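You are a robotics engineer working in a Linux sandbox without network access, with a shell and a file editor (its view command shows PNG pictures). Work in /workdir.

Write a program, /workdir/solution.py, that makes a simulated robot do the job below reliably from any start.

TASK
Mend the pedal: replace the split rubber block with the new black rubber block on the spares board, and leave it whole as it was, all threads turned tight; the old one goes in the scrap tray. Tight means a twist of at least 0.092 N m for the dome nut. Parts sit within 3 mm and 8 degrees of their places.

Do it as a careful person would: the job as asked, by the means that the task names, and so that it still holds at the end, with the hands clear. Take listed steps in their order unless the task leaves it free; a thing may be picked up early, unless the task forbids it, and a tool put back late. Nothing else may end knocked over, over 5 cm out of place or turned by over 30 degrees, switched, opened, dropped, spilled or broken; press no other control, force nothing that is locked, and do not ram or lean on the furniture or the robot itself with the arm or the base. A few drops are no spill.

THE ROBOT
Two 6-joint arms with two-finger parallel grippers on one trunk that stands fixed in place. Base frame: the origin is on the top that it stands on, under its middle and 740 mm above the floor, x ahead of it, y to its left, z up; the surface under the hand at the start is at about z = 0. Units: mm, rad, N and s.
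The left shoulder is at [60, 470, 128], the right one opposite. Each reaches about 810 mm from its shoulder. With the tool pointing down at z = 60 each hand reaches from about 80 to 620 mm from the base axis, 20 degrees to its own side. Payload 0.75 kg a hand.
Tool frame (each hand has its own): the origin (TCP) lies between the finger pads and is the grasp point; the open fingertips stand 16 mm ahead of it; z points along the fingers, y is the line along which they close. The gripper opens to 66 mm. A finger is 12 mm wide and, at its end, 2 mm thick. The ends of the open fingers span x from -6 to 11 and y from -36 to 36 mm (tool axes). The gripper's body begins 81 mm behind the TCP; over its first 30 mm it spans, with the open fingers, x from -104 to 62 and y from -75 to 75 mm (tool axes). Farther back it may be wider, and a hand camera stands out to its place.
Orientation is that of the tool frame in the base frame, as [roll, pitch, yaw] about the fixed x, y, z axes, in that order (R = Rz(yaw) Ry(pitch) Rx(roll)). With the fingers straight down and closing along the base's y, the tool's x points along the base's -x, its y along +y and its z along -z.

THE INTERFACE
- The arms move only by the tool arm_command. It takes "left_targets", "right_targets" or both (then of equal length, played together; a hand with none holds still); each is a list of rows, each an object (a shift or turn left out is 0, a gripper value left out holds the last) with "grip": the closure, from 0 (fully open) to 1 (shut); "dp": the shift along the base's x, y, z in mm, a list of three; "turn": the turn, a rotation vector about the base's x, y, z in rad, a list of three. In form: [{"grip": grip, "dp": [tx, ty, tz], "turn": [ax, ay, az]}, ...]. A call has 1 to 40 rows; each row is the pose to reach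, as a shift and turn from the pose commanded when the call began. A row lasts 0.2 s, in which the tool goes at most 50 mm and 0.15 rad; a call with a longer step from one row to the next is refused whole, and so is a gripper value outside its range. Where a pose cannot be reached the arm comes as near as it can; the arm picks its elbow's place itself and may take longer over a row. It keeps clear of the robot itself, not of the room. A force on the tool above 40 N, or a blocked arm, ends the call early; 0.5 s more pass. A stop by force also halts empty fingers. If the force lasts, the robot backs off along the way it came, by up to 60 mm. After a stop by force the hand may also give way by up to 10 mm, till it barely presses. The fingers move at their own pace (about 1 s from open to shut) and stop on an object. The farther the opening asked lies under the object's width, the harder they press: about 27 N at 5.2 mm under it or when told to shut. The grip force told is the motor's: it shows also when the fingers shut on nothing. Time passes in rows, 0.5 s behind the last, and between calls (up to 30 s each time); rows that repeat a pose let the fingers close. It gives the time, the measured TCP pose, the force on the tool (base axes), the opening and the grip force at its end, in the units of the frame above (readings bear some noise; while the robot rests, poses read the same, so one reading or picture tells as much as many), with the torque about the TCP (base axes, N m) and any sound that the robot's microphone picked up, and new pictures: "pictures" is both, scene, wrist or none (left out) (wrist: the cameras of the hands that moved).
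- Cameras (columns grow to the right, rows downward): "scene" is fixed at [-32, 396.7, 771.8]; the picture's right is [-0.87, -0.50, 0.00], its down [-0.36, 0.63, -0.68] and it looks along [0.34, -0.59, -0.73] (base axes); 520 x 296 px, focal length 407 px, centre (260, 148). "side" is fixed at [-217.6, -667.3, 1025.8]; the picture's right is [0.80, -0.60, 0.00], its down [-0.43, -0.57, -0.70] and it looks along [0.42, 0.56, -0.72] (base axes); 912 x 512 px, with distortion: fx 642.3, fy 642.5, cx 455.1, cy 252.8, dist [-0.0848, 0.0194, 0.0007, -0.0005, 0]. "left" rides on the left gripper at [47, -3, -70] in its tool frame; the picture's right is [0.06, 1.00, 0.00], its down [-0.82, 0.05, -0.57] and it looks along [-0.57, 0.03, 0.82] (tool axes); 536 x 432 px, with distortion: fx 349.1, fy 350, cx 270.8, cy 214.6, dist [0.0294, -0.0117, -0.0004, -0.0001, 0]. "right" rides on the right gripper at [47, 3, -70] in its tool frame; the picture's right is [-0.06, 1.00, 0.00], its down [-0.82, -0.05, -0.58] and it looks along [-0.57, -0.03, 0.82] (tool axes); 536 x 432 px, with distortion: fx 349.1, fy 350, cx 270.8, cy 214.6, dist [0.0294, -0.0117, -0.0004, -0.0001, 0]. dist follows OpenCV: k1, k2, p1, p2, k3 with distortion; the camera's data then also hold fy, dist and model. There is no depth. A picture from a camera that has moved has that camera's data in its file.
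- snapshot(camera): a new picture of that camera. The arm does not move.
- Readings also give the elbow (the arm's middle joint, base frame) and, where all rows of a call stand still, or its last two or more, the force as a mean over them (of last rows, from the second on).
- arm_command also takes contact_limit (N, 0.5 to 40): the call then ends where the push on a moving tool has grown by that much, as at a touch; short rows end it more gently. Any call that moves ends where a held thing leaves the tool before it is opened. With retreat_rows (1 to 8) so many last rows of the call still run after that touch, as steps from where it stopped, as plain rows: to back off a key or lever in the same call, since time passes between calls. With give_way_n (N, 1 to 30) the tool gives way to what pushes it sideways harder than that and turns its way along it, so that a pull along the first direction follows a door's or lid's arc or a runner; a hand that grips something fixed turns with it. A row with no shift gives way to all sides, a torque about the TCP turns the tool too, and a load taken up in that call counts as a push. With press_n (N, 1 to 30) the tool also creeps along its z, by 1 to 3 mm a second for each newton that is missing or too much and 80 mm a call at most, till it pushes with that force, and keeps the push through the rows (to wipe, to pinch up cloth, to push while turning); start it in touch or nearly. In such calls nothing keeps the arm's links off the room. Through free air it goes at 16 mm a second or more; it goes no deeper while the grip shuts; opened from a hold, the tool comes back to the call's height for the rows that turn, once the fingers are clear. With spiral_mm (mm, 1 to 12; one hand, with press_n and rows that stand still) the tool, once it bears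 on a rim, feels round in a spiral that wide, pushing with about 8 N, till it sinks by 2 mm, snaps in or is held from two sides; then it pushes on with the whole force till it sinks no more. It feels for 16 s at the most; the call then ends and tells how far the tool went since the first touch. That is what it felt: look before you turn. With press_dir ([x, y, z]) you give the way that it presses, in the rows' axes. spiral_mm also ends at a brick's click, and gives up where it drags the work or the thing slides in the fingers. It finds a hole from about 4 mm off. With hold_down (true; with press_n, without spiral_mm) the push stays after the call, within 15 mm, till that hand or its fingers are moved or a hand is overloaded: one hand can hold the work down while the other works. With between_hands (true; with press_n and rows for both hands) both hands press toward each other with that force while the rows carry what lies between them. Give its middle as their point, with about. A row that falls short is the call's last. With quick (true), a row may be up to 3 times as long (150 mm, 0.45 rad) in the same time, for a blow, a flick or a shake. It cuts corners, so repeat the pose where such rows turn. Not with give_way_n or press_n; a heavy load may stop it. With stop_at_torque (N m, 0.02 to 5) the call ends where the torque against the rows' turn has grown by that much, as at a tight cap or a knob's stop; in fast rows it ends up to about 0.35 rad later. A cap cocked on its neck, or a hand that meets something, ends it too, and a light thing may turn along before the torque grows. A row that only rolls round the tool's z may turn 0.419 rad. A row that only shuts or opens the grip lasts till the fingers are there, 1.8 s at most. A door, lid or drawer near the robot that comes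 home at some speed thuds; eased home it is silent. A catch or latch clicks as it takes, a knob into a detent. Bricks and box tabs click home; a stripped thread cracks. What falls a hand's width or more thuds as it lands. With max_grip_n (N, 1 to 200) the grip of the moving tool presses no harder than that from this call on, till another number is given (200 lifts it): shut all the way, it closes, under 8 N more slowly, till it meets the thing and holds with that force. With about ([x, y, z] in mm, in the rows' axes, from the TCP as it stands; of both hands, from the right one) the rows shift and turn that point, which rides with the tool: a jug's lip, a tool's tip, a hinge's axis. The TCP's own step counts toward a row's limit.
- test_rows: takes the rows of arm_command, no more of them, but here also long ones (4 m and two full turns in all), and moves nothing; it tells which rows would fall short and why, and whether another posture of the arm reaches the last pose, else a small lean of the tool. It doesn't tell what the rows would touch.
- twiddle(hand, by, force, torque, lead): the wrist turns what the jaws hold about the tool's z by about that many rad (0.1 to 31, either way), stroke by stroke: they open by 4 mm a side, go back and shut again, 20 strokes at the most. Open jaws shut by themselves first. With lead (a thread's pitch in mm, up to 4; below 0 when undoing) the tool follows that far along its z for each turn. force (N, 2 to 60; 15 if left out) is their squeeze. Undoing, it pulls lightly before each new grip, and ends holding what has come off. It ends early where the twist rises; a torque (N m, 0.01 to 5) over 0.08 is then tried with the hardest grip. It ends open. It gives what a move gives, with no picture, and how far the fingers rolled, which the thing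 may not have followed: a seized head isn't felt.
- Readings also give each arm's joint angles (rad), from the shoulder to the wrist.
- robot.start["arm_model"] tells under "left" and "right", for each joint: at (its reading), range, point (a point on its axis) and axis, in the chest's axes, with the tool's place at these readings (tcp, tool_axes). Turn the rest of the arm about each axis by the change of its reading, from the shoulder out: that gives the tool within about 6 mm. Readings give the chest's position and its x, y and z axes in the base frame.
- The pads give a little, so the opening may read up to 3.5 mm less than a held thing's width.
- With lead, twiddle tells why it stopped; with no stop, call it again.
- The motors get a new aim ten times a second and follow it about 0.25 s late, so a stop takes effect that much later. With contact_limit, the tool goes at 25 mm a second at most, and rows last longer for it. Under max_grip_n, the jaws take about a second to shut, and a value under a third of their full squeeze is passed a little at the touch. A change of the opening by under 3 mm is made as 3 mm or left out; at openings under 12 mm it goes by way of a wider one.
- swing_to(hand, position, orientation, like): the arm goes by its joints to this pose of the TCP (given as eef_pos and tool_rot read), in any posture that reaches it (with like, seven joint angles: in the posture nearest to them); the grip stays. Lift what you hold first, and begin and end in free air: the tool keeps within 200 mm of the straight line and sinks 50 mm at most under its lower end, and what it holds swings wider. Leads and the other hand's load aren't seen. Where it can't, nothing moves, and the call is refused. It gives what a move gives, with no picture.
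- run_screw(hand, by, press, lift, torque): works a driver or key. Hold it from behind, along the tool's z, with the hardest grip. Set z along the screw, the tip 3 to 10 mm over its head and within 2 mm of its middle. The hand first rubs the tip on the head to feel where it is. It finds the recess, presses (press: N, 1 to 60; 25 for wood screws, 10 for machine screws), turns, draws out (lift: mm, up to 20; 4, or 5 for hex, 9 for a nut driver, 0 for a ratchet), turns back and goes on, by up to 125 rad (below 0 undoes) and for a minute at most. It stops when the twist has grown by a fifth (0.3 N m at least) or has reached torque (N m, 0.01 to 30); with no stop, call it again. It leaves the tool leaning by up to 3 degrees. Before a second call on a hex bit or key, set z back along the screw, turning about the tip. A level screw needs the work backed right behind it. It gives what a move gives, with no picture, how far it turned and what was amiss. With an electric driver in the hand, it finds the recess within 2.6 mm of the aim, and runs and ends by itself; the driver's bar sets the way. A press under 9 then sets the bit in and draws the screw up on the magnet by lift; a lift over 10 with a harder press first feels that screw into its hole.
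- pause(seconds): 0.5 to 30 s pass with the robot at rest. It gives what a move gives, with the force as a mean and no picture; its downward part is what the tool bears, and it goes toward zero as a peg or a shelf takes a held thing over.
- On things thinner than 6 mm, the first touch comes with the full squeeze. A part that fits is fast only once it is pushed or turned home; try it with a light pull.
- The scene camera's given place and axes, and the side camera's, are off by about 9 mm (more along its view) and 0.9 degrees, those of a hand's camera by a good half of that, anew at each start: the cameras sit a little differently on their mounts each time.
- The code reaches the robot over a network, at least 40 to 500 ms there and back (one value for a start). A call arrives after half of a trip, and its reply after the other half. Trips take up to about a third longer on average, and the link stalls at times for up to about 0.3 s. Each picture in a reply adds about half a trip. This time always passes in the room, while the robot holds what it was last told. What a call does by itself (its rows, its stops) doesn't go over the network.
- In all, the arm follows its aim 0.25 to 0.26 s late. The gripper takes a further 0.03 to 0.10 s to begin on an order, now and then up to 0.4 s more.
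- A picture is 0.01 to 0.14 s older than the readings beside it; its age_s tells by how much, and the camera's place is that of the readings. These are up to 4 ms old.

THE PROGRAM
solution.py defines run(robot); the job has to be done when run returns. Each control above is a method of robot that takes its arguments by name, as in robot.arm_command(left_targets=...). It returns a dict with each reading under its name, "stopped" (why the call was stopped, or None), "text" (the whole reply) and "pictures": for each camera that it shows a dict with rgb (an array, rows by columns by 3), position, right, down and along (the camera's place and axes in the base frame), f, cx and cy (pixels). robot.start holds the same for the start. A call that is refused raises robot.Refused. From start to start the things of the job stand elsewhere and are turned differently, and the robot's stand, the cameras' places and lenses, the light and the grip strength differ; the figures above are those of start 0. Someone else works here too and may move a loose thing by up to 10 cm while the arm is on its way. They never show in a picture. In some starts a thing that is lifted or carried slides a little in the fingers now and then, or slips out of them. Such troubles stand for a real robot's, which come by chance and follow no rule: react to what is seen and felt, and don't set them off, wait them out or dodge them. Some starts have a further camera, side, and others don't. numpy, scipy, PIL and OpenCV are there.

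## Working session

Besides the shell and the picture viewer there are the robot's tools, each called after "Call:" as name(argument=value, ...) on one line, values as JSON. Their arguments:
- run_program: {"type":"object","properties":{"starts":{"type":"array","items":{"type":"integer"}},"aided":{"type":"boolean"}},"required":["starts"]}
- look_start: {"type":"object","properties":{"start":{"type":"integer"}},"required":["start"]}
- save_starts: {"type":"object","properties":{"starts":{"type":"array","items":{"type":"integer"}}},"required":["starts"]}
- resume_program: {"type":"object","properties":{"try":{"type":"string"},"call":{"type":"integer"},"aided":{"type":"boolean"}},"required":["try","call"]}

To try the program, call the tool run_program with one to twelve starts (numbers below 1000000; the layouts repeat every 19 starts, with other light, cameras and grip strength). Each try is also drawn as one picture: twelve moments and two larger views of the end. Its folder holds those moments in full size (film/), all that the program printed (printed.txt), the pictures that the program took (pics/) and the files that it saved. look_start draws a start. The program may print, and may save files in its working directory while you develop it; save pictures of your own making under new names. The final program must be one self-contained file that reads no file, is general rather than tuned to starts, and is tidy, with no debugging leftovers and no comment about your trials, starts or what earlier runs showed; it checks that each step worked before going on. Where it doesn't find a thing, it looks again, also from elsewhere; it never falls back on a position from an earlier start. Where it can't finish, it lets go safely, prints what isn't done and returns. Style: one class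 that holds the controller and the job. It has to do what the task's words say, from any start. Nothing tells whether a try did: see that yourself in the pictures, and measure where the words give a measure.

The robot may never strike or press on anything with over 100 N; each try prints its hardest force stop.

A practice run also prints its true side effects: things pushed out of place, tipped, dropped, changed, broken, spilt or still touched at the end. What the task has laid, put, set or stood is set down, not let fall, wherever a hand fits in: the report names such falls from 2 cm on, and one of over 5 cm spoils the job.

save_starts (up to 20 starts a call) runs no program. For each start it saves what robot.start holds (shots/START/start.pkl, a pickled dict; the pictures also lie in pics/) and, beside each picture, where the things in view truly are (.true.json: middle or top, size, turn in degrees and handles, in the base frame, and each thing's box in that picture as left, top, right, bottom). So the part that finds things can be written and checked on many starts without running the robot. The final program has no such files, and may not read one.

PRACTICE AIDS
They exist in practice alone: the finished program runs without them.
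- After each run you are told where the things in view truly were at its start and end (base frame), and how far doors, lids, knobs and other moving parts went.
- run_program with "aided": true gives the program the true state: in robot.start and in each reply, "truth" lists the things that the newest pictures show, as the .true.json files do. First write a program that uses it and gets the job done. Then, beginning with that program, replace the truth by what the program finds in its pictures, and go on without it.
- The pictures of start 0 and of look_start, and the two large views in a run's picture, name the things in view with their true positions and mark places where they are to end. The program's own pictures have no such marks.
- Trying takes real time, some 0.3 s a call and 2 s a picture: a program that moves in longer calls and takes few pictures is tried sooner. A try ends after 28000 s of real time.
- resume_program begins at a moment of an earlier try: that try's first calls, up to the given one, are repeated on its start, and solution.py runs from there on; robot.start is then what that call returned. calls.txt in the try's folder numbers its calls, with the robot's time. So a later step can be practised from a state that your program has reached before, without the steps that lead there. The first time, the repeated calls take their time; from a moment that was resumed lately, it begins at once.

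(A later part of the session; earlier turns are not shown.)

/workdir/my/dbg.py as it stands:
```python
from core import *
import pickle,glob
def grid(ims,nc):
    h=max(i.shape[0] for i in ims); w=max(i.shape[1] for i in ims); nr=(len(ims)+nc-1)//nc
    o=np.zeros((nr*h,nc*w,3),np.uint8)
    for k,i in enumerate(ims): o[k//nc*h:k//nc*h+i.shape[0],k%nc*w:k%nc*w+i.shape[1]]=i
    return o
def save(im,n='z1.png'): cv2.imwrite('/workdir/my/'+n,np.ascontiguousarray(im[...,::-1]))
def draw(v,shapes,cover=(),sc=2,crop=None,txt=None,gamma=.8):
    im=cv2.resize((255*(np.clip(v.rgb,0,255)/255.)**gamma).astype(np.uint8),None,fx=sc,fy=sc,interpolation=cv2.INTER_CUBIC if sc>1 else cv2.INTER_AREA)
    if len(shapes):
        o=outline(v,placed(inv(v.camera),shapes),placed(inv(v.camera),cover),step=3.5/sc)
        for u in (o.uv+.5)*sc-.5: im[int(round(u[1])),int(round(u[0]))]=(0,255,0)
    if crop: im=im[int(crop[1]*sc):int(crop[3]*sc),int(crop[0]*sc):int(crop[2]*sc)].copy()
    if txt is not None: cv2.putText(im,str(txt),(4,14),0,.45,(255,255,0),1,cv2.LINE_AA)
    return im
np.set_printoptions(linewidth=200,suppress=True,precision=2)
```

```bash
cd /workdir/my && sed -n 330,760p job.py
```

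```text
        choice = np.array(choice[:max(25, sum(forward(arm.shoulder, q)[2, 2] < -.87 for q in choice))])
        weights, chosen, misfits = (1, 1, 1, 1.5, 1.5, .4), [], None
        far = -norm((choice - self.joints(arm)) * weights, axis=1)
        for _ in range(8):
            chosen.append(choice[np.argmax(far)])
            far = np.min([norm((choice - q) * weights, axis=1) for q in chosen], axis=0)
        for q in chosen[:1] + sorted(chosen[1:], key=lambda q: q[5]):
            if self.route(arm, q) is None:
                continue
            self.travel(arm, q)
            view = self.look(arm)
            self.views.append(view)
            found = self.fit_pedal(view)
            self.note('cal', arm.name, found and (round(found.score, 2), gap(found.pose, self.pedal) * (1, 1, 1, 57, 57, 57)))
            if found:
                self.pedal_fits.append(sighting(view, found, .35, .002))
                misfits = self.calibrate()
        self.travel(arm, self.home(arm))
        self.note('misfits', misfits, arm.offsets * 1e3)
        if sum(s.view.arm is arm for s in self.pedal_fits) < 3 or np.percentile(misfits, 80) > 10:
            raise RuntimeError(f'the {arm.name} hand\'s pictures of the pedal do not agree')

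    # ------------------------------------------------------------ finding things

    def survey(self):
        """Pictures of the table from above."""
        views = []
        for arm in self.arms:
            self.use(arm)
            self.travel(arm, self.home(arm))
            for bearing, radius, width in ((.6, 270, 22), (.95, 300, 66), (1.4, 280, 66), (1.15, 430, 66)):
                yaw = -arm.side * bearing
                pose = pointing_down(arm.shoulder + turn(Z * yaw) @ (radius, 0, 180), yaw, .2)
                goal = self.reach(arm, pose)
                self.follow(arm, self.swing(arm, self.joints(arm), goal) + [goal] * 2, None if arm.load else width)
                views.append(self.look(arm))
        return views

    def candidates(self, views, shape, rests, cover):
        """Where a thing may be, going by all these pictures; the likeliest first."""
        found = [m for view in views for m in match(view, shape, rests, self.fingers_in(view) + cover)]
        ranked = []
        while found:
            spots = np.array([m.pose[:2, 3] for m in found])
            near = norm(spots[:, None] - spots, axis=2) < 55
            worth = np.array([m.overlap ** 2 * min(m.share, .8) for m in found])
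            group = near[np.argmax(near @ worth)]
            ranked.append(found[np.argmax(worth * group)].pose)
            found = [m for m, taken in zip(found, group) if not taken]
        return ranked

    def fit_leaflet(self, pose):
        if pose is None:
            return None
        pose = pose @ flat(-10)
        best = max((fit(view, LEAFLET, pose, (10, 25, .5, .003, .003, .06),
                        self.fingers_in(view) + self.screens(self.leaflet), (24, 12, 6, 3)) for view in self.views),
                   key=lambda f: f.score * f.length)
        return flat(*best.pose[:2, 3], 0, yaw_of(best.pose)) @ flat(-3) if best.score > .4 else pose

    def map_table(self):
        """Finds the leaflet, the board and the free parts of the table."""
        plan = table_plan(self.views, [self.fingers_in(view) + self.scene(self.leaflet, self.board)
                                       for view in self.views])
        for thing, pose in ((self.leaflet, self.fit_leaflet(leaflet_on(plan))), (self.board, board_on(plan))):
            thing.pose, thing.on = pose, None if pose is None else 'table'
        self.free = cv2.distanceTransform(np.pad((plan.wood > .7) & (plan.edges < .4), 1).view(np.uint8),
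                                          cv2.DIST_L2, 5)[1:-1, 1:-1] * CELL

    def locate_pedal(self, views):
        found = self.candidates(views, self.pedal_shape(), [flat()], POLE)
        if not found:
            raise RuntimeError('the pedal is not to be seen')
        self.pedal, self.pedal_found = facing(found[0], self.pedal), True

    def get_ready(self):
        self.views, self.pedal_fits = [], []
        for arm in self.arms:
            self.reset(arm, self.home(arm))
        self.views = self.survey()
        for arm in self.arms:
            arm.wood = wood_tint([tints(view) for view in self.views if view.arm is arm])
        for view in sorted(self.views, key=lambda view: -view.width):
            self.fit_fingers(view)
        self.locate_pedal(self.views)
        self.map_table()
        for arm in self.arms:
            self.use(arm)
            self.learn_arm(arm)
        self.map_table()
        self.find_split_block()
        self.holder.sure = True

    def see_pedal(self, view, *without):
        """Follows the pedal in a picture from near by."""
        cover = self.fingers_in(view) + self.load_in(view)
        found = fit(view, self.pedal_shape(*without), self.pedal, (8, 8, 2, .01, .01, .04), cover, (12, 6, 3, 3),
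                    flat(*self.pedal[:2, 3], 0, yaw_of(self.pedal)))
        self.note('pedal', round(found.score, 2), int(found.length), gap(found.pose @ flat(z=125), self.pedal @ flat(z=125)) * (1, 1, 1, 57, 57, 57))
        if found.length > 30:
            if found.score < .33:
                raise RuntimeError('the pedal is not where it was')
            self.pedal = found.pose

    def load_in(self, view):
        load = view.arm.load
        return placed(view.camera @ inv(view.arm.mount) @ load.pose, load.shape) if load else []

    def find_split_block(self):
        """Turns the pedal's frame so that its x points to the paler, perished block."""
        paler = []
        for view in self.views:
            light = np.log(view.rgb.mean(2) + 8)
            ends = [light[painted(view, placed(self.where(block), [solid(box(12, 12, -25, 15))]))
                          & ~painted(view, self.fingers_in(view) + self.scene(block, self.holder))]
                    for block in (self.old, self.kept)]
            if min(map(len, ends)) > 60:
                paler.append(np.median(ends[0]) - np.median(ends[1]))
        self.note('paler', np.array(paler))
        if not paler or abs(np.median(paler)) < .2:
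            raise RuntimeError('neither block looks split')
        if np.median(paler) < 0:
            self.pedal = self.pedal @ spun(Z, PI)
        self.kept.shape = BLOCK

    def support(self, point, thing):
        """The height of the top that a thing at this point stands on."""
        for below, height in ((self.holder, 35), (self.tray, 4), (self.board, 12)):
            if below.on and below is not thing and thing is not self.tray:
                if (placed(self.where(below), below.shape)[0].planes @ np.r_[point[:2], 3, 1] < 0).all():
                    return height
        return 0

    def screens(self, thing):
        """What may hide a loose thing, or be taken for it."""
        return self.scene(thing, self.board) + placed(self.pedal, FRAME)

    def fit_thing(self, view, thing, pose):
        """A thing's pose near a given one, with a score that is 0 if it doesn't look like being there."""
        level, hand = frame(pose[:3, 3]), self.fingers_in(view) + self.load_in(view)
        if thing.on == 'pedal':
            spread, reaches, cover = (1, 1, 4, .02, .02, .15), (8, 4, 3), self.scene(thing)
        else:
            tilt = .005 + .04 * self.doubt
            spread, reaches = (8, 8, 1 + 2 * self.doubt, tilt, tilt, .15), (20, 12, 6, 3, 3)
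            cover = [s for s in self.screens(thing) if s.tone != 'red']
        found = fit(view, placed(inv(level) @ pose, thing.shape), level, spread, hand + cover, reaches)
        pose = found.pose @ inv(level) @ pose
        if thing is self.tray:
            pose = flat(*pose[:2, 3], 0, yaw_of(pose))
        fill = filled(view, placed(pose, thing.shape), hand)
        self.note('fit', thing.name, round(found.score, 2), int(found.length), round(fill, 2), gap(found.pose, level) * (1, 1, 1, 57, 57, 57), pose[2, 2].round(1))
        coloured = thing.on == 'pedal' or fill > (.2 if thing is self.plate else .35)
        return Record(pose=pose, score=found.score * (found.length > 18 and coloured))

    def track(self, view, thing, poses=None, least=None):
        """Follows a thing in a picture from near by, or from the best of some poses; tells whether it is there."""
        fits = [self.fit_thing(view, thing, pose) for pose in ([self.where(thing)] if poses is None else poses)]
        found = max(fits, key=lambda f: f.score, default=Record(score=0))
        if found.score < (least or (.24 if thing.shape is NUT else .34)):
            return False
        if thing.on != 'pedal':
            thing.pose = found.pose
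        elif thing.shape is NUT:
            thing.pose = flat(*thing.pose[:3, 3], yaw_of(inv(self.pedal) @ found.pose))
        else:
            thing.pose = inv(self.pedal) @ found.pose
        return True

    def examine(self, view, thing):
        """Makes out in a close picture which way up a loose nut or the plate rests, and tells whether it is there."""
        middle = carry(thing.pose, Z * 7)
        foot = flat(*middle[:2], self.support(middle, thing), yaw_of(thing.pose))
        yaws = [np.arange(0, period - .01, PI / 9) if thing.shape is NUT else [0] for period in (HEX, HEX, 2 * PI)]
        return self.track(view, thing, [foot @ spun(Z, yaw) @ rest for rest, some in zip(thing.rests, yaws)
                                        for yaw in some], .3)

    def see(self, view, thing):
        if thing.on == 'pedal':
            self.see_pedal(view)
        elif not self.track(view, thing):
            raise RuntimeError(f'the {thing.name} is not where it was')

    def look_at(self, point, distance, which=0, across=0 * X):
        """A picture of a point from one of the handiest viewpoints, if need be from farther off.

        across: a direction that is better seen from the side.
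        """
        def awkward(q):
            T = forward(arm.shoulder, q)
            return 8 * T[2, 2] + .3 * abs(q[5]) + 3 * abs(T[:3, 0] @ across)

        arms = sorted(self.arms, key=lambda arm: (arm.load is not None, norm(point - arm.shoulder)))
        for farther, arm in itertools.product((1, 1.5, 2.2), arms):
            choice = sorted(self.viewpoints(arm, point, np.array([1, 1.22]) * distance * farther, 20), key=awkward)
            for q in (choice[which % len(choice):] + choice)[:6] if choice else []:
                if self.route(arm, q):
                    self.use(arm)
                    self.travel(arm, q, None if arm.load else 66)
                    return self.look(arm)
        raise RuntimeError('no hand gets a view')

    def find_pedal(self):
        for which in range(3):
            if which == 2:
                self.locate_pedal(self.survey())
            found = self.fit_pedal(self.look_at(carry(self.pedal, Z * 80), 265, 5 * which))
            if found:
                self.pedal, self.holder.sure = flat(*found.pose[:2, 3], 0, yaw_of(found.pose)), True
                return
        raise RuntimeError('the pedal is not to be seen')

    def inspect(self, thing, point):
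        """Looks closely for a thing round a point of the table, and tells whether it is there."""
        view = self.look_at(point, 195, self.tries)
        before, last = (thing.on, thing.pose), self.where(thing)
        poses = [last] if thing.on == 'table' else []
        for m in match(view, thing.shape, thing.rests, self.fingers_in(view) + self.load_in(view) + self.screens(thing)):
            ray = view.camera[:3, 3] - m.pose[:3, 3]
            raised = [(height, frame(ray / ray[2] * height) @ m.pose) for height in (35, 12, 4, 0)]
            poses.append(facing(next((T for height, T in raised if self.support(T[:3, 3], thing) == height), m.pose), last))
            self.note('match', round(m.overlap, 2), round(m.share, 2), poses[-1][:3, 3], m.pose[2, 2].round(1))
        thing.on, poses = 'table', [pose for pose in poses if norm(pose[:2, 3] - point[:2]) < 130]
        found = self.track(view, thing, poses, .15 if thing.shape is NUT else thing.hold and .44 - .02 * self.tries)
        if found and thing.shape is NUT:
            found = self.examine(self.look_at(thing.pose[:3, 3], 135, self.tries), thing)
        if found and thing is self.plate:
            found = self.examine(self.look_at(thing.pose[:3, 3], 150, self.tries, thing.pose[:3, 0]), thing)
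        if not found:
            thing.on, thing.pose = before
        return found

    def guesses(self, thing):
        """Points round which a thing may be: where it was last, then where new pictures suggest."""
        def was_taken(point):
            return not self.free[cell_of(point)] and not self.support(point, thing)

        if thing.on:
            spot = self.where(thing)[:3, 3]
            yield np.r_[spot[:2], self.support(spot, thing) + thing.rests[0][2, 3]]
        for fresh in (False, True)[bool(thing.on):]:
            views = self.survey() if fresh else self.views
            points = [pose[:3, 3] for pose in self.candidates(views, thing.shape, thing.rests, self.screens(thing))]
            yield from (sorted(points, key=was_taken) if thing.on else points)[:3]

    def find(self, thing):
        """Makes sure where the pedal is, and a thing: on its rod or anywhere on the table."""
        if not self.holder.sure:
            self.find_pedal()
        if not thing.sure and thing.on == 'pedal':
            view = self.look_at(self.where(thing)[:3, 3], 150, self.tries)
            self.see_pedal(view, thing)
            thing.sure = self.track(view, thing)
        thing.sure = thing.sure or any(self.inspect(thing, point) for point in self.guesses(thing))
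        if not thing.sure:
            raise RuntimeError(f'the {thing.name} is not to be seen')

    # ------------------------------------------------------------ holding things

    def take(self, arm, thing):
        """Notes that a thing is now square between the fingers."""
        T = inv(self.tool(arm)) @ self.where(thing)
        face = T[:3, np.argmax(np.abs(T[1, :3]))]
        R = turn(np.cross(face * np.sign(face[1]), Y))
        thing.pose, thing.on, arm.load = frame(T[:3, 3] * (1, 0, 1), R @ T[:3, :3]), 'arm', thing

    def leave(self, arm):
        """Notes that the held thing is now on its rod, if it is over it, or else on the table."""
        thing, T = arm.load, self.where(arm.load)
        thing.pose, thing.on, arm.load = T, 'table', None
        T = inv(self.pedal) @ T
        if norm(gap(T, thing.seat)[:2]) < 6:
            thing.pose, thing.on = flat(*thing.seat[:3, 3], yaw_of(T)), 'pedal'

    def holds(self, arm, thing):
        return -3.6 < self.width(arm) - thing.hold.across < (6 if thing.on == 'table' or arm.load else 2.5)

    def see_load(self, view):
        """Measures how the held thing lies between the fingers, in which it may have slid or swung."""
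        thing, pinch = view.arm.load, flat(z=TIP - 4)
        if not self.holds(view.arm, thing):
            raise RuntimeError(f'the {thing.name} has slipped out')
        there, inside = view.camera @ inv(view.arm.mount) @ pinch, inv(pinch) @ thing.pose
        shape = placed(np.diag([1, thing.hold.squashed, 1, 1]) @ inside, thing.shape)
        cover = self.fingers_in(view)
        spread = (2, .3, 2, .005, .02 if thing.shape is NUT else .06, .01)
        found = fit(view, shape, there, spread, cover, (12, 6, 3, 3))
        if found.score < .42:
            moves = itertools.product((-4, 0, 4), (-6, 0, 6), (-.4, -.2, 0, .2, .4))
            other = max((fit(view, shape, there @ frame((x, 0, z), turn(Y * swung)), spread, cover, (12, 6, 3, 3))
                         for x, z, swung in moves), key=lambda f: f.score * (f.length > found.length / 2))
            self.note('other', round(found.score, 2), round(other.score, 2))
            found = other if other.score > max(found.score + .15, .42) else found
        self.note('load', round(found.score, 2), int(found.length), untwist(inv(there) @ found.pose) * (1, 1, 1, 57, 57, 57))
        thing.pose = pinch @ inv(there) @ found.pose @ inside

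    def strain(self, arm, thing, pose, lift, on_rod):
        """How awkward it is for an arm to hold a thing at a pose and to rise from it; infinite if it cannot."""
        give = .12 if thing.shape is NUT else .01 if on_rod else .05
        postures = [self.posture(arm, flat(z=z) @ pose, give) for z in (0, lift)]
        if any(q is None for q in postures):
            return np.inf
        blind = on_rod * 10 * max(0, .72 + (pose @ arm.mount)[2, 2])
        return blind + 5 * (1 + pose[2, 2]) + sum(.002 * q[5] ** 2 + max(0, .9 - q[2]) ** 2 for q in postures)

    def crowding(self, pose, thing, least=6., width=None):
        """A cost for the hand's lack of room round a thing at that pose; infinite if it has too little."""
        width = thing.hold.opening if width is None else width
        scene, tips = self.obstacles(thing), placed(pose, fingers(width))
        if apart(tips, TABLE) < 0 or apart(tips, scene) < 1.5:
            return np.inf
        body = placed(pose, hand_body(width))
        room, corners = apart(body, scene + ARM_FEET + TABLE), np.vstack([s.points for s in body])
        over_clutter = not self.free[cell_of(corners[corners[:, 2] < 50])].all()
        return max(0, 22 - room) / 5 + 2 * over_clutter if room > least else np.inf

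    def best_goal(self, arm, thing, held, place, bound=np.inf):
        """The strain and the pose of the easiest of a place's goals for a thing held like that; or None."""
        base = self.where(place.base) if place.base else flat()
        tools = base @ np.array(place.goals) @ inv(held)
        least = place.costs + 5 * (1 + tools[:, 2, 2])
        best = bound, None
        for k in np.argsort(least):
            if least[k] < best[0] - .02 and -tools[k, 2, 2] > np.cos(place.steepest + .1):
                strain = place.costs[k] + self.strain(arm, thing, tools[k], place.entry + 12, place.entry > 0)
                if strain < best[0]:
                    strain += self.crowding(tools[k], thing, 8 if place.base else 20)
                if strain < best[0]:
                    best = strain, place.goals[k]
        return None if best[1] is None else best

    def lift_for(self, thing):
        return ROD_TOP + 12 - thing.pose[2, 3] - thing.hold.foot if thing.on == 'pedal' else 25

    def grasps(self, thing, there, askew=PI):
        """Ways to grasp a thing at a pose, the plainest first: a cost, the thing's twin, and the tool's pose on that.

        askew: the largest angle between the fingers and the thing's own downward direction.
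        """
        hold, loose, ways, choices = thing.hold, thing.on != 'pedal', [], []
        if abs(there[2, 2]) > .7:
            pinch = frame(hold.under) @ spun(X, PI) if there[2, 2] < 0 and hold.under else flat(z=hold.pinch)
            for twin, side, (k, makeshift), lean in itertools.product(
                    hold.twins, hold.sides, enumerate([flat()] + loose * hold.makeshifts),
                    (0, .2, -.2, .4, -.4, .6, -.6, .75, -.75)):
                ways.append((1.5 * (k > 0), twin, side @ pinch @ makeshift @ pointing_down(0 * Z, 0, lean)))
        else:
            skews = np.arange(12) * PI / 6 if thing.shape is NUT else (0, PI)
            for twin, skew, lean in itertools.product(hold.twins[:1 if thing.shape is NUT else 2], skews,
                                                      (0, .3, -.3, .52, -.52, .62, -.62, .7, -.7)):
                T = there @ twin
                tool = pointing_down(carry(T, Z * hold.pinch), np.arctan2(T[1, 2], T[0, 2]) + skew, lean)
                ways.append((2 * abs(np.sin(skew)), twin, inv(T) @ tool @ flat(x=-3.5)))
        tilts = (0, -1, 1) if loose and thing is not self.plate else (0,)
        for (cost, twin, grasp), tilt, depth in itertools.product(ways, tilts, (hold.depth, hold.depth / 3)):
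            grasp = grasp @ spun(X, .25 * tilt) @ flat(z=depth - TIP)
            if (there @ twin @ grasp)[2, 2] < -.7 and -grasp[2, 2] >= np.cos(askew):
                cost += 2 * abs(tilt) + 1 - depth / hold.depth + self.doubt * self.dice.random() / 2
                choices.append((cost, twin, grasp))
        return sorted(choices, key=lambda choice: choice[0])

    def can_grasp(self, thing, there, askew=PI):
        """Whether a plain grasp would get at a loose thing at that pose."""
        tools = (there @ twin @ grasp for cost, twin, grasp in self.grasps(thing, there, askew) if cost < 2)
        return any(min(self.strain(arm, thing, tool, 25, False) for arm in self.arms) < np.inf
                   and self.crowding(tool, thing, 15) < np.inf for tool in tools)

    def best_grasp(self, thing, place):
        """The arm, the twin of the thing and the tool's pose on it that best take it to a place; or None."""
        there, best, goals = self.where(thing), (np.inf, None), {}
        for cost, twin, grasp in self.grasps(thing, there):
            tool = there @ twin @ grasp
            if cost + 5 * (1 + tool[2, 2]) < best[0]:
                cost += self.crowding(tool, thing)
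            for arm in self.arms * bool(cost + 5 * (1 + tool[2, 2]) < best[0]):
                strain = cost + self.strain(arm, thing, tool, self.lift_for(thing), thing.on == 'pedal')
                key = arm.name, (grasp.round(3) + 0.).tobytes()
                if strain < best[0] - .05 and key not in goals:
                    goals[key] = self.best_goal(arm, thing, inv(grasp), place, best[0] - strain)
                if goals.get(key) and strain + goals[key][0] < best[0]:
                    best = strain + goals[key][0], (arm, twin, grasp)
        return best[1]

    def best_drag(self, thing):
        """The arm, its tool's pose on top of a thing, and the shift that best bring the thing into the open."""
        shape, scene = placed(thing.pose, thing.shape), self.obstacles(thing)
        top = np.r_[shape[0].points[:, :2].mean(0), shape[0].points[:, 2].max() + 2]

        def room(shift):
            return min(apart(placed(frame(shift), shape), scene), 50)

        shifts = [turn(Z * k * PI / 8) @ X * far for k in range(16) for far in (30, 60, 90)]
        shifts = [shift for shift in shifts if on_table(top + shift)
                  and min(room(shift * k / 6) for k in range(1, 7)) > min(room(0 * X), 4) - 2 - self.tries]
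        tools = [pointing_down(top, k * PI / 6, lean) @ spun(X, tilt) @ flat(z=-TIP)
                 for k in range(12) for lean in (0, .3, -.3, .6, -.6) for tilt in (0, .3, -.3, .55, -.55)]
        tools = sorted(((self.crowding(T, thing, width=0) + 5 * T[2, 2], T) for T in tools), key=lambda way: way[0])
        shifts.sort(key=lambda shift: norm(shift) / 8 - room(shift))
        for shift in sorted(shifts, key=lambda shift: not self.can_grasp(thing, frame(shift) @ thing.pose)):
            for (cost, T), arm in itertools.product(tools, self.arms):
                if cost < np.inf and all(self.strain(arm, thing, frame(shift * share) @ T, 25, False)
                                         + self.crowding(frame(shift * share) @ T, thing, width=0) < np.inf
                                         for share in (0, .5, 1)):
                    return arm, T, shift
        raise RuntimeError(f'no hand gets at the {thing.name}')

    def use(self, arm):
        """Gets the other arm out of the way."""
        for other in self.arms:
            if other is not arm and norm(self.joints(other) - self.home(other)) > .2:
                self.travel(other, self.home(other))

    def come_to(self, arm, thing, target, width):
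        """Brings the fingers to a thing, looking on the way. target() is the tool's pose there."""
        self.use(arm)
        self.travel(arm, self.reach(arm, target() @ flat(z=-50)), thing.hold.opening)
        for back in (50, 25):
            self.go(arm, target() @ flat(z=-back), near=2, tries=2)
            self.see(self.look(arm), thing)
        if width != thing.hold.opening:
            self.grip(arm, width)
        self.go(arm, target(), step=8)

    def close_on(self, arm, thing):
        self.grip(arm, 0)
        if not self.holds(arm, thing):
            thing.sure = False
            raise RuntimeError(f'the fingers missed the {thing.name}')

    def rise(self, arm, by, step=6., until=None):
        self.follow(arm, self.line(arm, self.joints(arm), flat(z=by) @ self.tool(arm), step), until=until)
```

```bash
cd /workdir/my && sed -n 760,1187p job.py
```

```text
        self.follow(arm, self.line(arm, self.joints(arm), flat(z=by) @ self.tool(arm), step), until=until)

    def pick(self, arm, thing, grasp):
        self.come_to(arm, thing, lambda: self.where(thing) @ grasp, thing.hold.opening)
        self.see(self.look(arm), thing)
        self.close_on(arm, thing)
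        lift = self.lift_for(thing)
        self.take(arm, thing)
        self.rise(arm, lift)

    def drag(self, thing):
        """Drags a loose thing that no grasp gets at into the open, with the shut fingertips on its top."""
        arm, tool, shift = self.best_drag(thing)
        self.note('drag', arm.name, shift, rotvec((tool @ spun(Y, PI))[:3, :3]))
        offset = inv(thing.pose) @ tool
        self.come_to(arm, thing, lambda: thing.pose @ offset, 0)
        pressed = flat(z=-8) @ self.tool(arm)
        down = self.line(arm, self.joints(arm), pressed, 3)
        thing.pose, thing.sure = frame(shift) @ thing.pose, False
        self.follow(arm, down + self.line(arm, down[-1], frame(shift) @ pressed, 5))
        self.withdraw(arm, 45)

    def hover(self, arm, place, goal):
        """Brings the held thing just over its goal, looking on the way. Gives the goal in the base frame."""
        def there():
            return self.where(place.base) @ goal if place.base else goal

        def tool(height):
            return flat(z=place.entry + height) @ there() @ inv(arm.load.pose)

        self.use(arm)
        aside = frame(tool(22)[:3, 0] * (-25, -25, 0)) @ tool(22)
        hides_rod = place.entry > 20 and self.room(arm, [self.reach(arm, aside)]) > 9
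        start = aside if hides_rod else tool(22)
        if norm(gap(self.tool(arm), start)[:3]) > 40:
            self.travel(arm, self.reach(arm, start))
        if hides_rod:
            self.go(arm, aside, near=3, step=8, tries=2)
            self.see_pedal(self.look(arm))
        for height, near in ((22, 2), (5, .7), (5, .7), (5, .7)):
            self.go(arm, tool(height), near=near, step=8)
            view = self.look(arm)
            self.see_load(view)
            if place.base and not hides_rod:
                self.see(view, place.base)
            off = gap(self.tool(arm), tool(5))
            self.note('hover', off * (1, 1, 1, 57, 57, 57))
            if norm(off[:2]) < (.8 if place.entry else 4) and height == 5:
                break
        return there()

    def lower(self, arm, pose, step=2.):
        """Lowers the held thing toward a pose, and tells by how much it stays above."""
        self.follow(arm, self.line(arm, self.joints(arm), pose @ inv(arm.load.pose), step))
        off = gap(self.where(arm.load), pose)
        self.note('lower', off * (1, 1, 1, 57, 57, 57), self.reading[arm.name + '_wrist_force'])
        return off[2]

    def thread(self, arm, place, goal):
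        """Gets the held thing onto the end of its rod, feeling round for the hole if it stays on the rim."""
        depth = 20 if place.entry > 20 else 7
        for _ in range(4):
            there = self.hover(arm, place, goal)
            target, sank = flat(z=place.entry - depth) @ there, False
            if self.lower(arm, target) > depth / 2 + 1.3:
                self.follow(arm, [self.joints(arm)] * 2, until='', press_n=4, spiral_mm=3, press_dir=[0, 0, -1])
                sank = 'it sank' in (self.reading['stopped'] or '')
                self.note('felt', gap(self.where(arm.load), target) * (1, 1, 1, 57, 57, 57))
            off = gap(self.where(arm.load), target)
            if off[2] < depth / 2 + (3.5 if sank else 2) and norm(off[:2]) < 4.5:
                return there
            self.rise(arm, 21 + depth - off[2])
        raise RuntimeError(f'the {arm.load.name} does not go onto its rod')

    def withdraw(self, arm, by=35):
        self.follow(arm, self.line(arm, self.joints(arm), self.tool(arm) @ flat(z=-by), 8))

    def put(self, arm, place, goal):
        thing = arm.load
        goal = (self.thread if place.entry else self.hover)(arm, place, goal)
        blocked = gap(self.where(thing), goal)[2] > 12 and self.lower(arm, flat(z=4) @ goal, 5) > 25
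        if blocked or not 0 < place.entry <= 7 and self.lower(arm, flat(z=-3) @ goal) > 10:
            self.free[norm(CELLS - goal[:3, 3] * (1, 1, 0), axis=2) < 40] = 0
            raise RuntimeError(f'something is in the {thing.name}\'s way')
        self.leave(arm)
        self.grip(arm, thing.hold.opening)
        self.withdraw(arm)
        view, thing.sure = self.look(arm), False
        if thing.on == 'pedal':
            self.see_pedal(view, thing)
        thing.sure = (self.examine if thing.shape is NUT and thing.on == 'table' else self.track)(view, thing)
        if not thing.sure:
            raise RuntimeError(f'the {thing.name} is not where it was put')

    def hand_over(self, giver):
        """Turns the held plate over: the other hand takes it from the opposite side."""
        thing, taker = giver.load, next(arm for arm in self.arms if arm is not giver)
        meeting = {arm.name: frame((250, 0, 300), np.c_[Z, -arm.side * X, -arm.side * Y]) for arm in self.arms}
        self.use(giver)
        self.travel(giver, self.reach(giver, meeting[giver.name] @ flat(z=-100)))
        self.travel(taker, self.reach(taker, meeting[taker.name] @ flat(z=-100)), 66)
        self.go(giver, meeting[giver.name] @ flat(z=-TIP), near=5)
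        self.see_load(self.look(giver))
        pose = self.where(thing)
        grasp = max((side @ pointing_down(Z * (thing.hold.pinch - thing.hold.depth + TIP)) for side in thing.hold.sides),
                    key=lambda grasp: (pose @ grasp)[2, 0])
        for back in (50, 22):
            self.go(taker, pose @ grasp @ flat(z=-back), near=2, tries=2)
            view = self.look(taker)
            found = fit(view, thing.shape, pose, (8, 8, 8, .05, .05, .05), self.fingers_in(view), (20, 12, 6, 3, 3))
            self.note('pass', round(found.score, 2), int(found.length), untwist(inv(pose) @ found.pose) * (1, 1, 1, 57, 57, 57))
            pose = found.pose if found.score > .3 else pose
        self.go(taker, pose @ grasp, step=8, near=1.5, tries=2)
        self.close_on(taker, thing)
        giver.load, taker.load, thing.pose = None, thing, inv(self.tool(taker)) @ pose
        self.take(taker, thing)
        self.grip(giver, 66)
        for arm in (giver, taker):
            self.withdraw(arm, 80)

    def bring(self, thing, place):
        """Takes a thing to a place, by way of the table if one grasp won't do."""
        for _ in range(5):
            self.find(thing)
            if place.base:
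                self.find(place.base)
            if thing.on != 'arm':
                choice = self.best_grasp(thing, place) or self.best_grasp(thing, self.free_place(thing, place))
                if choice is None and thing.on == 'table':
                    self.drag(thing)
                    continue
                if choice is None:
                    break
                arm, twin, grasp = choice
                thing.pose = thing.pose @ twin
                self.note('grasp', thing.name, arm.name, rotvec((grasp @ spun(Y, PI))[:3, :3]), grasp[:3, 3])
                self.pick(arm, thing, grasp)
            if thing is self.plate and thing.pose[2, 2] > 0:
                self.hand_over(self.holder_of(thing))
            arm = self.holder_of(thing)
            goal = self.best_goal(arm, thing, thing.pose, place)
            if goal:
                return self.put(arm, place, goal[1])
            self.note('relay')
            self.set_down(arm, place)
        raise RuntimeError(f'there is no way to take the {thing.name} to its place')

    def set_down(self, arm, onward=None):
        place = self.free_place(arm.load, onward)
        goal = self.best_goal(arm, arm.load, arm.load.pose, place)
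        if goal is None:
            raise RuntimeError(f'there is no room for the {arm.load.name}')
        self.put(arm, place, goal[1])

    # ------------------------------------------------------------ places

    def tray_place(self):
        """A place has goals, relative to its base, with their costs. A rod ends `entry` above the goal."""
        spots = [(x, y) for x in (-30, 0, 30) for y in (-15, 0, 15)]
        yaws = np.arange(8) * PI / 4
        return Record(base=self.tray, goals=[flat(x, y, 4 + 33, yaw) for x, y in spots for yaw in yaws],
                      costs=np.repeat(norm(spots, axis=1) / 300, len(yaws)), entry=0., steepest=1.)

    def free_place(self, thing, onward=None):
        """Spots of bare table, the better the roomier and the nearer to the pedal.

        onward: the place where the thing goes next; the arm nearest to it has to reach the spot.
        """
        def distance(points):
            return np.min([(points @ s.planes[:, :3].T + s.planes[:, 3]).max(-1) for s in self.scene(thing)], axis=0)

        ways = [(0, thing.rests[0])]
        if thing.shape is NUT:
            ways += [(1, flat(z=2) @ spun(X, tilt)) for tilt in (.35, -.35)]
        if thing.shape is NUT and self.where(thing)[2, 2] < -.7:
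            ways.append((5, flat(z=9) @ spun(Y, 1.9) @ flat(z=-7)))
        elif max((self.where(thing) @ twin)[2, 2] for twin in thing.hold.twins) < .7:
            ways.append((5, thing.rests[-1]))
        poses = np.array([flat(*spot, k * PI / 4) for spot in CELLS[::5, ::5][self.free[::5, ::5] > 20]
                          for k in range(8)]).reshape(-1, 4, 4)
        spots, corners = poses[:, :3, 3], thing.shape[0].points[::2]
        spans = {arm.name: norm((spots - arm.shoulder)[:, :2], axis=1) for arm in self.arms}
        awkward = norm(spots - self.pedal[:3, 3], axis=1) / 500 - np.minimum(distance(spots + Z * 115), 115) / 150
        awkward += np.maximum(260 - np.minimum(*spans.values()), 0) / 40 + self.doubt * self.dice.random(len(spots))
        if onward and onward.base:
            arm = self.nearer_arm(self.where(onward.base) @ onward.goals[0])
            awkward += np.maximum(spans[arm.name] - 530, 0) / 60
        goals, costs = [], []
        for cost, way in ways:
            under = carry(way, np.vstack([corners, corners / 2, 0 * Z])) * (1, 1, 0) + Z / 2
            under = under @ poses[:, :3, :3].transpose(0, 2, 1) + spots[:, None]
            room = np.minimum(distance(under) - 12, self.free[cell_of(under)]).min(1)
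            cost = cost + awkward - np.minimum(room, 45) / 100
            order = np.argsort(cost)
            best = sorted({k for span in spans.values() for k in order[((room > 12) & (span < 560))[order]][:160]})
            if abs(way[2, 2]) < .5:
                best = [k for k in best[::3] if self.can_grasp(thing, poses[k] @ way, .96)]
            goals += list(poses[best] @ way)
            costs += list(cost[best])
        if not goals:
            raise RuntimeError(f'there is no room for the {thing.name}')
        return Record(base=None, goals=goals, costs=np.array(costs) - min(costs), entry=0., steepest=1.)

    def rod_place(self, thing):
        goals = [thing.seat @ twin for twin in thing.hold.twins if twin[2, 2] > 0]
        return Record(base=self.holder, goals=goals, costs=np.zeros(len(goals)),
                      entry=ROD_TOP - thing.seat[2, 3] - thing.hold.foot, steepest=.4 if thing.shape is NUT else .7)

    def nearer_arm(self, pose):
        return min(self.arms, key=lambda arm: norm(pose[:3, 3] - arm.shoulder))

    # ------------------------------------------------------------ the nuts

    def wrench(self, arm, nut, roll):
        """The tool's pose on a nut that is on its rod, with the last joint at roll."""
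        hold = nut.hold
        q = self.reach(arm, pointing_down(carry(self.where(nut), Z * (hold.pinch - hold.depth + TIP))))
        T = forward(arm.shoulder, np.r_[q[:5], roll])
        return frame(carry(self.where(nut), Z * hold.pinch), T[:3, :3]) @ flat(z=hold.depth - TIP)

    def free_roll(self, arm, nut):
        """The widest range of the last joint in which the hand turns freely on a nut."""
        rolls, scene = np.linspace(-2.85, 2.85, 39), self.scene(nut)
        free = [apart(placed(self.wrench(arm, nut, roll), hand_body(nut.hold.opening)), scene) > 16 for roll in rolls]
        runs = [[roll for roll, _ in run] for clear, run in itertools.groupby(zip(rolls, free), lambda pair: pair[1])
                if clear]
        run = max(runs, key=len, default=[])
        if len(run) < 10:
            raise RuntimeError(f'there is no room to turn the {nut.name}')
        return run[0], run[-1]

    def on_flats(self, arm, nut, limits):
        """The angle of the last joint, just inside the first limit, at which the fingers face the nut's flats."""
        turned = yaw_of(inv(self.wrench(arm, nut, limits[0])) @ self.where(nut))
        way = np.sign(limits[1] - limits[0])
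        return limits[0] + way * (way * turned % HEX)

    def come_to_nut(self, nut, way):
        """Gives the arm whose open fingers are now round the nut, and its limits for turning that way."""
        self.find(nut)
        arm = self.nearer_arm(self.where(nut))
        limits = self.free_roll(arm, nut)[::way]
        self.come_to(arm, nut, lambda: self.wrench(arm, nut, self.on_flats(arm, nut, limits)), nut.hold.opening)
        return arm, limits

    def grip_nut(self, arm, nut, limits):
        """Takes a new grip on a nut, at the first limit of the last joint."""
        for _ in range(3):
            if self.width(arm) < nut.hold.opening - 4:
                self.grip(arm, nut.hold.opening)
            roll = self.on_flats(arm, nut, limits)
            self.follow(arm, self.roll(self.joints(arm), roll))
            pose = self.wrench(arm, nut, roll)
            if norm(gap(pose, self.tool(arm))[:3]) > 1.5:
                self.go(arm, pose, near=1.5, tries=3)
            self.close_on(arm, nut)
            if gap(self.tool(arm), pose)[2] < 4:
                break

    def turn_nut(self, arm, nut, to, step=.4, **options):
        """Turns the gripped nut till the last joint is at an angle, and tells whether it got there."""
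        q = self.joints(arm)
        through = self.follow(arm, self.roll(q, to, step), **options)
        angle = q[5] - self.joints(arm)[5]
        height = np.clip(nut.pose[2, 3] + angle / (2 * PI) * PITCH, NUT_SEAT, NUT_FREE)
        nut.pose = flat(*nut.seat[:2, 3], height, yaw_of(nut.pose) + angle)
        return through

    def undo(self, nut):
        """Unscrews a nut, and ends holding it over its rod."""
        arm, limits = self.come_to_nut(nut, -1)
        turns = (NUT_FREE - nut.pose[2, 3]) / PITCH + .35
        while turns > -4:
            self.grip_nut(arm, nut, limits)
            turns -= (self.joints(arm)[5] - limits[1]) / (2 * PI)
            self.turn_nut(arm, nut, limits[1])
            self.note('undo', nut.pose[2, 3], self.reading[arm.name + '_wrist_force'], self.width(arm))
            if turns < 0:
                before = self.tool(arm)
                self.rise(arm, 28, 4, until='left the tool')
                self.note('pull', gap(self.tool(arm), before), self.reading[arm.name + '_wrist_force'], self.width(arm))
                if self.tool(arm)[2, 3] - before[2, 3] > 15 and self.holds(arm, nut):
                    nut.pose = inv(self.pedal) @ self.tool(arm) @ inv(before) @ self.where(nut)
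                    return self.take(arm, nut)
                if self.holds(arm, nut):
                    self.follow(arm, self.line(arm, self.joints(arm), before, 4))
        raise RuntimeError(f'the {nut.name} does not come off')

    def pull_on(self, arm, nut, limits):
        """Turns a nut on a little with a new grip, and gives the twist that this took."""
        roll = min(self.joints(arm)[5] - .7, limits[1] - HEX - .3)
        self.grip_nut(arm, nut, (max(roll, limits[0]), limits[1]))
        twists = []
        for _ in range(3):
            self.turn_nut(arm, nut, self.joints(arm)[5] + .07, .05)
            twists.append(self.reading[arm.name + '_wrist_torque'][2])
        self.note('twist', twists, self.width(arm))
        if np.mean(twists) > TIGHT:
            nut.pose = nut.pose @ spun(Z, .14)
        return np.mean(twists)

    def do_up(self, nut):
        """Screws a nut down till it is tight, and gives the twist; None if it jams or finds no thread."""
        arm, limits = self.come_to_nut(nut, 1)
        snug, twists, turns = nut.pose[2, 3] < NUT_SEAT + 1.5, [0, 0], 0
        while min(twists[-2:]) < TIGHT and turns < 11 and len(twists) < 16:
            if snug:
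                twists.append(self.pull_on(arm, nut, limits))
                snug = twists[-1] > TIGHT / 2
            else:
                self.grip_nut(arm, nut, limits)
                turns += (limits[1] - self.joints(arm)[5]) / (2 * PI)
                snug = not self.turn_nut(arm, nut, limits[1], .4 if nut.pose[2, 3] > NUT_SEAT + 2 else .2,
                                         until='torque', stop_at_torque=.11)
                self.note('do up', nut.pose[2, 3], snug, self.reading[arm.name + '_wrist_torque'][2], self.width(arm))
        self.grip(arm, nut.hold.opening)
        self.withdraw(arm)
        return twists[-1] if nut.pose[2, 3] < NUT_SEAT + 1.2 and min(twists[-2:]) >= TIGHT else None

    # ------------------------------------------------------------ the steps

    def take_off(self, thing):
        """Takes a nut or the plate off the pedal, and sets it down on the table."""
        self.find(thing)
        if thing.on == 'pedal' and thing.shape is NUT:
            self.undo(thing)
        if thing.on == 'arm':
            self.set_down(self.holder_of(thing), self.rod_place(thing))
        elif thing.on == 'pedal':
            self.bring(thing, self.free_place(thing, self.rod_place(thing)))

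    def scrap(self, thing):
        for _ in range(2):
            self.find(thing)
            self.find(self.tray)
            if thing.on == 'table' and self.support(thing.pose[:3, 3], thing) == 4:
                return
            self.bring(thing, self.tray_place())
        raise RuntimeError(f'the {thing.name} does not stay in the tray')

    def put_on(self, thing):
        """Sets a block or the plate on its rods, and checks that it sits there."""
        for _ in range(3):
            self.find(thing)
            if thing.on == 'pedal':
                offs = [gap(thing.pose, goal) for goal in self.rod_place(thing).goals]
                if any(norm(off[:3]) < 3 and norm(off[3:]) < .12 for off in offs):
                    thing.pose = flat(*thing.seat[:3, 3], yaw_of(thing.pose))
                    return
            self.bring(thing, self.rod_place(thing))
        raise RuntimeError(f'the {thing.name} does not sit right')

    def fasten(self, nut):
        self.find(nut)
        if nut.on != 'pedal':
            self.bring(nut, self.rod_place(nut))
            nut.pose = flat(*nut.seat[:3, 3], yaw_of(nut.pose))
        twist = self.do_up(nut)
        if twist is None:
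            self.undo(nut)
            raise RuntimeError(f'the {nut.name} did not run down its thread')
        print(f'The {nut.name} is tight at about {twist:.2f} N m.')

    def recover(self):
        """After a mishap: notes what has been lost, lifts the hands clear and doubts what it knew."""
        self.reading = self.robot.pause(seconds=.5)
        for arm in self.arms:
            if arm.load and not self.holds(arm, arm.load):
                arm.load.sure = False
                self.leave(arm)
            if not arm.load:
                self.grip(arm, max(22, self.width(arm) + 6) if self.width(arm) < 55 else 66)
            if self.tool(arm)[2, 3] < 225:
                self.rise(arm, 235 - self.tool(arm)[2, 3], 8)
            self.reset(arm, self.motors(arm)[0])
        self.holder.sure = False
        for thing in self.things:
            thing.sure &= thing.on != 'table'

    def attempt(self, step, *things):
        """Runs a step till it works, and tells whether it did."""
        for self.tries in range(7):
            try:
                if self.tries:
                    self.recover()
                step(*things)
                return True
            except (RuntimeError, self.robot.Refused) as trouble:
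                self.note('TROUBLE', trouble)
                print(f'Trouble: {trouble}.')
        return False

    def let_go(self, arm):
        """Lowers the held thing where the hand is till it touches something, and opens."""
        bottom = min(s.points[:, 2].min() for s in placed(self.tool(arm), self.hand(arm)))
        path = self.line(arm, self.joints(arm), flat(z=-bottom) @ self.tool(arm), 5)
        self.follow(arm, path, until='', contact_limit=15)
        opening = arm.load.hold.opening
        self.leave(arm)
        self.grip(arm, opening)
        self.withdraw(arm)

    def clear_off(self):
        """Sets down what is still held, and takes both hands away from the work."""
        for arm in self.arms:
            if arm.load:
                (self.set_down if self.tries < 3 else self.let_go)(arm)
        for arm in self.arms:
            if norm(self.joints(arm) - self.home(arm)) > .2:
                self.travel(arm, self.home(arm))

    def run(self):
        first, second = self.nuts
        steps = [('find the pedal', self.get_ready),
                 ('find the scrap tray', self.find, self.tray),
                 ('find the new block', self.find, self.new),
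                 ('take off the first nut', self.take_off, first),
                 ('take off the second nut', self.take_off, second),
                 ('take off the end plate', self.take_off, self.plate),
                 ('put the split block in the tray', self.scrap, self.old),
                 ('fit the new block', self.put_on, self.new),
                 ('fit the end plate', self.put_on, self.plate),
                 ('fasten the second nut', self.fasten, second),
                 ('fasten the first nut', self.fasten, first)]
        while steps and self.attempt(*steps[0][1:]):
            del steps[0]
        self.attempt(self.clear_off)
        print('Not done: ' + '; '.join(step[0] for step in steps) + '.' if steps else 'The pedal is mended.')
```

```bash
cd /workdir/my && cat t45.py; cat dev_stub.py; sed -n 1,200p harness.py; ls /workdir | head -50
```

```text
from harness import *
import sys
d=rundir(sys.argv[1]); last={}
for f in sorted(glob.glob(d+'/st/v[0-9]*.pkl'),key=lambda f:int(f.split('/v')[-1][:-4])):
    tr=pickle.load(open(f,'rb'))[4] or []
    s=[(u['centre'],u['yaw']) for u in tr if u['name']==sys.argv[2] and 'centre' in u and abs(u['centre'][1]-float(sys.argv[3]))<8]
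    if s and s!=last: print(f.split('/')[-1],s); last=s
import sys; sys.path.insert(0,'/workdir/my')
from harness import *
def run(robot):
    go(Dev(Logged(robot)))
import pickle,time,os,traceback,copy
from dbg import *
class Logged:
    """records calls"""
    def __init__(s,r): s.r=r; s.start=r.start; s.Refused=r.Refused; s.n=0; s.f=open('log.txt','w'); s.truth=None
    def __getattr__(s,name):
        def call(**k):
            s.n+=1
            try: o=getattr(s.r,name)(**k)
            except s.Refused as e:
                s.note(f'#{s.n} {name} REFUSED',e); raise
            if name=='snapshot': s.truth=o.get('truth')
            h=k.get('hand') or ('left' if 'left_targets' in k else 'right' if 'right_targets' in k else None)
            if h and h+'_width' in o:
                keep=[l for l in o['text'].split('\n') if not l.startswith(('left_','right_','chest','t:','stops so far','left joints','right joints'))]
                ex={a:b for a,b in k.items() if not a.endswith('_targets') and name!='swing_to'}
                s.f.write(f"#{s.n} {name[:3]} {h[0]} r{len(k.get(h+'_targets',[]))} {ex or ''} t {o['t']} p {o[h+'_eef_pos']} F {o[h+'_wrist_force']} Tz {o[h+'_wrist_torque'][2]} w {o[h+'_width']} g {o[h+'_gripper_force']} q6 {o[h+'_joint angles'][6]} {'!! '+' / '.join(keep) if keep else ''}\n")
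            else: s.f.write(f"#{s.n} {name} {k if name!='test_rows' else o['text']}\n")
            s.f.flush(); return o
        return call
    def note(s,*a): print(*a,file=s.f); s.f.flush()
from job import *
NAMES={'holder':'pedal holder','end plate':'pedal end plate','first dome nut':'dome nut','second dome nut':'dome nut','split block':'split rubber block','new block':'black rubber block','sound block':'black rubber block','scrap tray':'scrap tray'}
MID={'holder':67,'end plate':5.2,'first dome nut':7.7,'second dome nut':7.7,'scrap tray':15}
class Dev(PedalJob):
    skip=0
    def note(s,*a): s.robot.note('   ',*a)
    def state(s):
        d={k:v for k,v in s.__dict__.items() if k not in('robot','views','pedal_fits','reading')}
        d['reading']={k:v for k,v in s.reading.items() if k!='pictures'}; d['calls']=s.robot.n
        fits=[a.finger_fits for a in s.arms]
        for a in s.arms: a.finger_fits=[]
        b=pickle.dumps(d)
        for a,f in zip(s.arms,fits): a.finger_fits=f
        return b
    def look(s,arm):
        v=super().look(arm)
        os.makedirs('st',exist_ok=True)
        pickle.dump((s.state(),arm.name,cv2.imencode('.webp',v.rgb,[cv2.IMWRITE_WEBP_QUALITY,101])[1],{k:x for k,x in v.__dict__.items() if k not in('rgb','arm')},s.robot.truth),open(f'st/v{s.robot.n}.pkl','wb'))
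        if s.robot.truth and s.free is not None and len(s.pedal_fits)!=1 and getattr(s,'step',0)>0:
            for t in s.things:
                c=[u for u in s.robot.truth if u['name']==NAMES.get(t.name) and 'centre' in u]
                if t.on and c:
                    p=carry(s.where(t),Z*MID.get(t.name,0)); u=min(c,key=lambda u:norm(p-u['centre'])); e=np.array(u['centre'])-p
                    key=(t.name,tuple(u['centre']))
                    if t.on=='arm' or (norm(e)>9 and (len(c)>1 or not u['name'].startswith(('dome','black'))) and key not in s.__dict__.setdefault('told',set())):
                        s.note('truth' if t.on=='arm' else 'OFF',t.name,t.on,u['centre'],'yaw',u['yaw'],'tilt',u.get('tilt'),'err',e.round(1)); s.__dict__.setdefault('told',set()).add(key)
        return v
    def attempt(s,step,*things):
        k=s.step=getattr(s,'count',0); 
        if k<s.skip: s.count=k+1; return True
        os.makedirs('st',exist_ok=True)
        open(f'st/s{k}.pkl','wb').write(s.state())
        if k==1: pickle.dump([{a:b for a,b in v.__dict__.items() if a!='arm'}|{'name':v.arm.name} for v in s.views],open('st/views.pkl','wb'))
        s.robot.note('STEP',k,step.__name__,[t.name for t in things],'after call',s.robot.n,'t',s.reading['t'])
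        s.count=k+1
        if k>=getattr(s,'stop',99): raise SystemExit
        return super().attempt(step,*things)
def rundir(run): return sorted(glob.glob(f'/workdir/runs/{run}*'))[0]
def unstate(b,robot=None,cls=Dev):
    j=cls.__new__(cls); j.__dict__.update(pickle.loads(b)); j.views=[]; j.pedal_fits=[]; j.dice=np.random.default_rng(0)
    for t in j.things:
        if t.name.endswith('nut'): t.shape,t.hold,t.rests=NUT,NUT_HOLD,NUT_RESTS
        if t.name.endswith('plate'): t.shape,t.hold,t.rests=PLATE,PLATE_HOLD,PLATE_RESTS
        if t.name=='leaflet': t.shape=LEAFLET_WITH_MARGIN
        if t.name.endswith('block'): t.hold,t.rests,t.shape=BLOCK_HOLD,BLOCK_RESTS,SPLIT_BLOCK if t.shape[0].tone=='grey' else BLOCK
    if robot is not None: j.robot=Logged(robot); j.robot.n=j.calls; j.reading={**j.reading,**robot.start}
    else: j.robot=Record(note=print,n=j.calls)
    return j
def restore(run,k,robot=None,cls=Dev):
    d=rundir(run); j=unstate(open(f'{d}/st/s{k}.pkl','rb').read(),robot,cls)
    if os.path.exists(d+'/st/views.pkl'):
        j.views=[Record(arm=j.arms[v['name']=='right'],**v) for v in pickle.load(open(d+'/st/views.pkl','rb'))]
    j.skip=k; j.count=0; woods(j,d)
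    return j
WOODS={}
def woods(j,d):
    if getattr(j.arms[0],'wood',None) is None:
        if d not in WOODS:
            fs=[pickle.load(open(f,'rb')) for f in sorted(glob.glob(d+'/st/v[0-9]*.pkl'),key=lambda f:int(f.split('/v')[-1][:-4]))[:8]]
            WOODS[d]=[wood_tint([tints(Record(rgb=cv2.imdecode(f[2],1))) for f in ([f for f in fs if f[1]==a.name] or fs)]) for a in j.arms]
        for a,w in zip(j.arms,WOODS[d]): a.wood=w
def view(run,n):
    b,name,im,d,truth=pickle.load(open(f'{rundir(run)}/st/v{n}.pkl','rb')); j=unstate(b); woods(j,rundir(run))
    v=Record(rgb=cv2.imdecode(im,1),arm=j.arms[name=='right'],truth=truth,**d); return j,v
def go(j):
    try: j.run()
    except SystemExit: pass
    except Exception: j.note('CRASH',traceback.format_exc()); print(traceback.format_exc())
def restore_at(run,n,robot):
    b,name,im,d,truth=pickle.load(open(f'{rundir(run)}/st/v{n}.pkl','rb')); j=unstate(b,robot)
    d=rundir(run); j.views=[Record(arm=j.arms[v['name']=='right'],**v) for v in pickle.load(open(d+'/st/views.pkl','rb'))]
    j.skip=j.step; j.count=0
    return j,j.arms[name=='right']
class Fuzz(Dev):
    """lets chosen loads fall, to practise the recovery"""
    def take(s,arm,thing):
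        super().take(arm,thing); s.origin=s.tool(arm)[:3,3].copy()
    def follow(s,arm,path,width=None,until=None,**o):
        key=arm.load and (arm.load.name,s.step)
        if key in s.drops and not o:
            for k,q in enumerate(path):
                if norm(forward(arm.shoulder,q)[:3,3]-s.origin)>s.drops[key]:
                    del s.drops[key]
                    super().follow(arm,path[:k+1]); s.note('DROP',key,s.where(arm.load)[:3,3])
                    super().follow(arm,[s.joints(arm)],arm.load.hold.across+8); super().follow(arm,[s.joints(arm)],0)
                    raise RuntimeError('practice drop')
        return super().follow(arm,path,width,until,**o)
def resume(robot,cls=Dev):
    """finds the logged step that began at this moment"""
    t=robot.start['t']; best=[]
    for f in glob.glob('/workdir/runs/*/log.txt'):
        for l in open(f):
            if l.startswith('STEP'):
                tt=float(l.split()[-1])
                if abs(tt-t)<8:
                    run,k=f.split('/')[-2],int(l.split()[1])
                    if k and run[:3]>='031' and os.path.exists(f[:-7]+f'st/s{k}.pkl'):
                        r=pickle.load(open(f[:-7]+f'st/s{k}.pkl','rb'))['reading']
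                        best.append((abs(tt-t)+sum(norm(np.subtract(r[a+'_eef_pos'],robot.start[a+'_eef_pos'])) for a in('left','right')),run,k))
    d,run,k=min(best); j=restore(run,k,robot,cls); j.note('resumed',run,k,d)
    if j.views: pickle.dump([{a:b for a,b in v.__dict__.items() if a!='arm'} for v in j.views],open((os.makedirs('st',exist_ok=True),'st/views.pkl')[1],'wb'))
    return j
def lay_upside_down(j):
    t=j.plate; j.step=8
    arm,twin,grasp=j.best_grasp(t,j.rod_place(t)); j.pick(arm,t,grasp)
    keep=t.hold.sides; t.hold.sides=[flat(x=-27,z=9.5)@spun(X,PI),flat(x=27,z=9.5)@spun(Z,PI)@spun(X,PI)]
    try: j.hand_over(arm)
    finally: t.hold.sides=keep
    j.set_down(j.holder_of(t)); t.sure=False; t.pose=flat(*t.pose[:2,3],0,yaw_of(t.pose))
class Chance(Dev):
    """lets loads fall at random points of their way, to practise the recovery"""
    share=.5
    def travel(s,arm,goal,width=None):
        if not hasattr(s,'rng'): s.rng=np.random.default_rng(int(abs(s.reading['t']*10+s.pedal[0,3]*1000))); s.dropped={}
        if arm.load and s.dropped.get(s.step,0)<1 and s.rng.random()<s.share:
            path=s.route(arm,goal)
            if path and len(path)>5:
                k=s.rng.integers(1,max(2,int(len(path)*.8))); s.dropped[s.step]=1
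                s.follow(arm,path[:k+1]); s.note('DROP',arm.load.name,s.where(arm.load)[:3,3],'row',k,'of',len(path),'pedal frame',(inv(s.pedal)@s.where(arm.load))[:3,3])
                s.follow(arm,[s.joints(arm)],arm.load.hold.across+8); s.follow(arm,[s.joints(arm)],0)
                raise RuntimeError('practice drop')
        return super().travel(arm,goal,width)
my
pics
runs
shots
solution.py
start0
```

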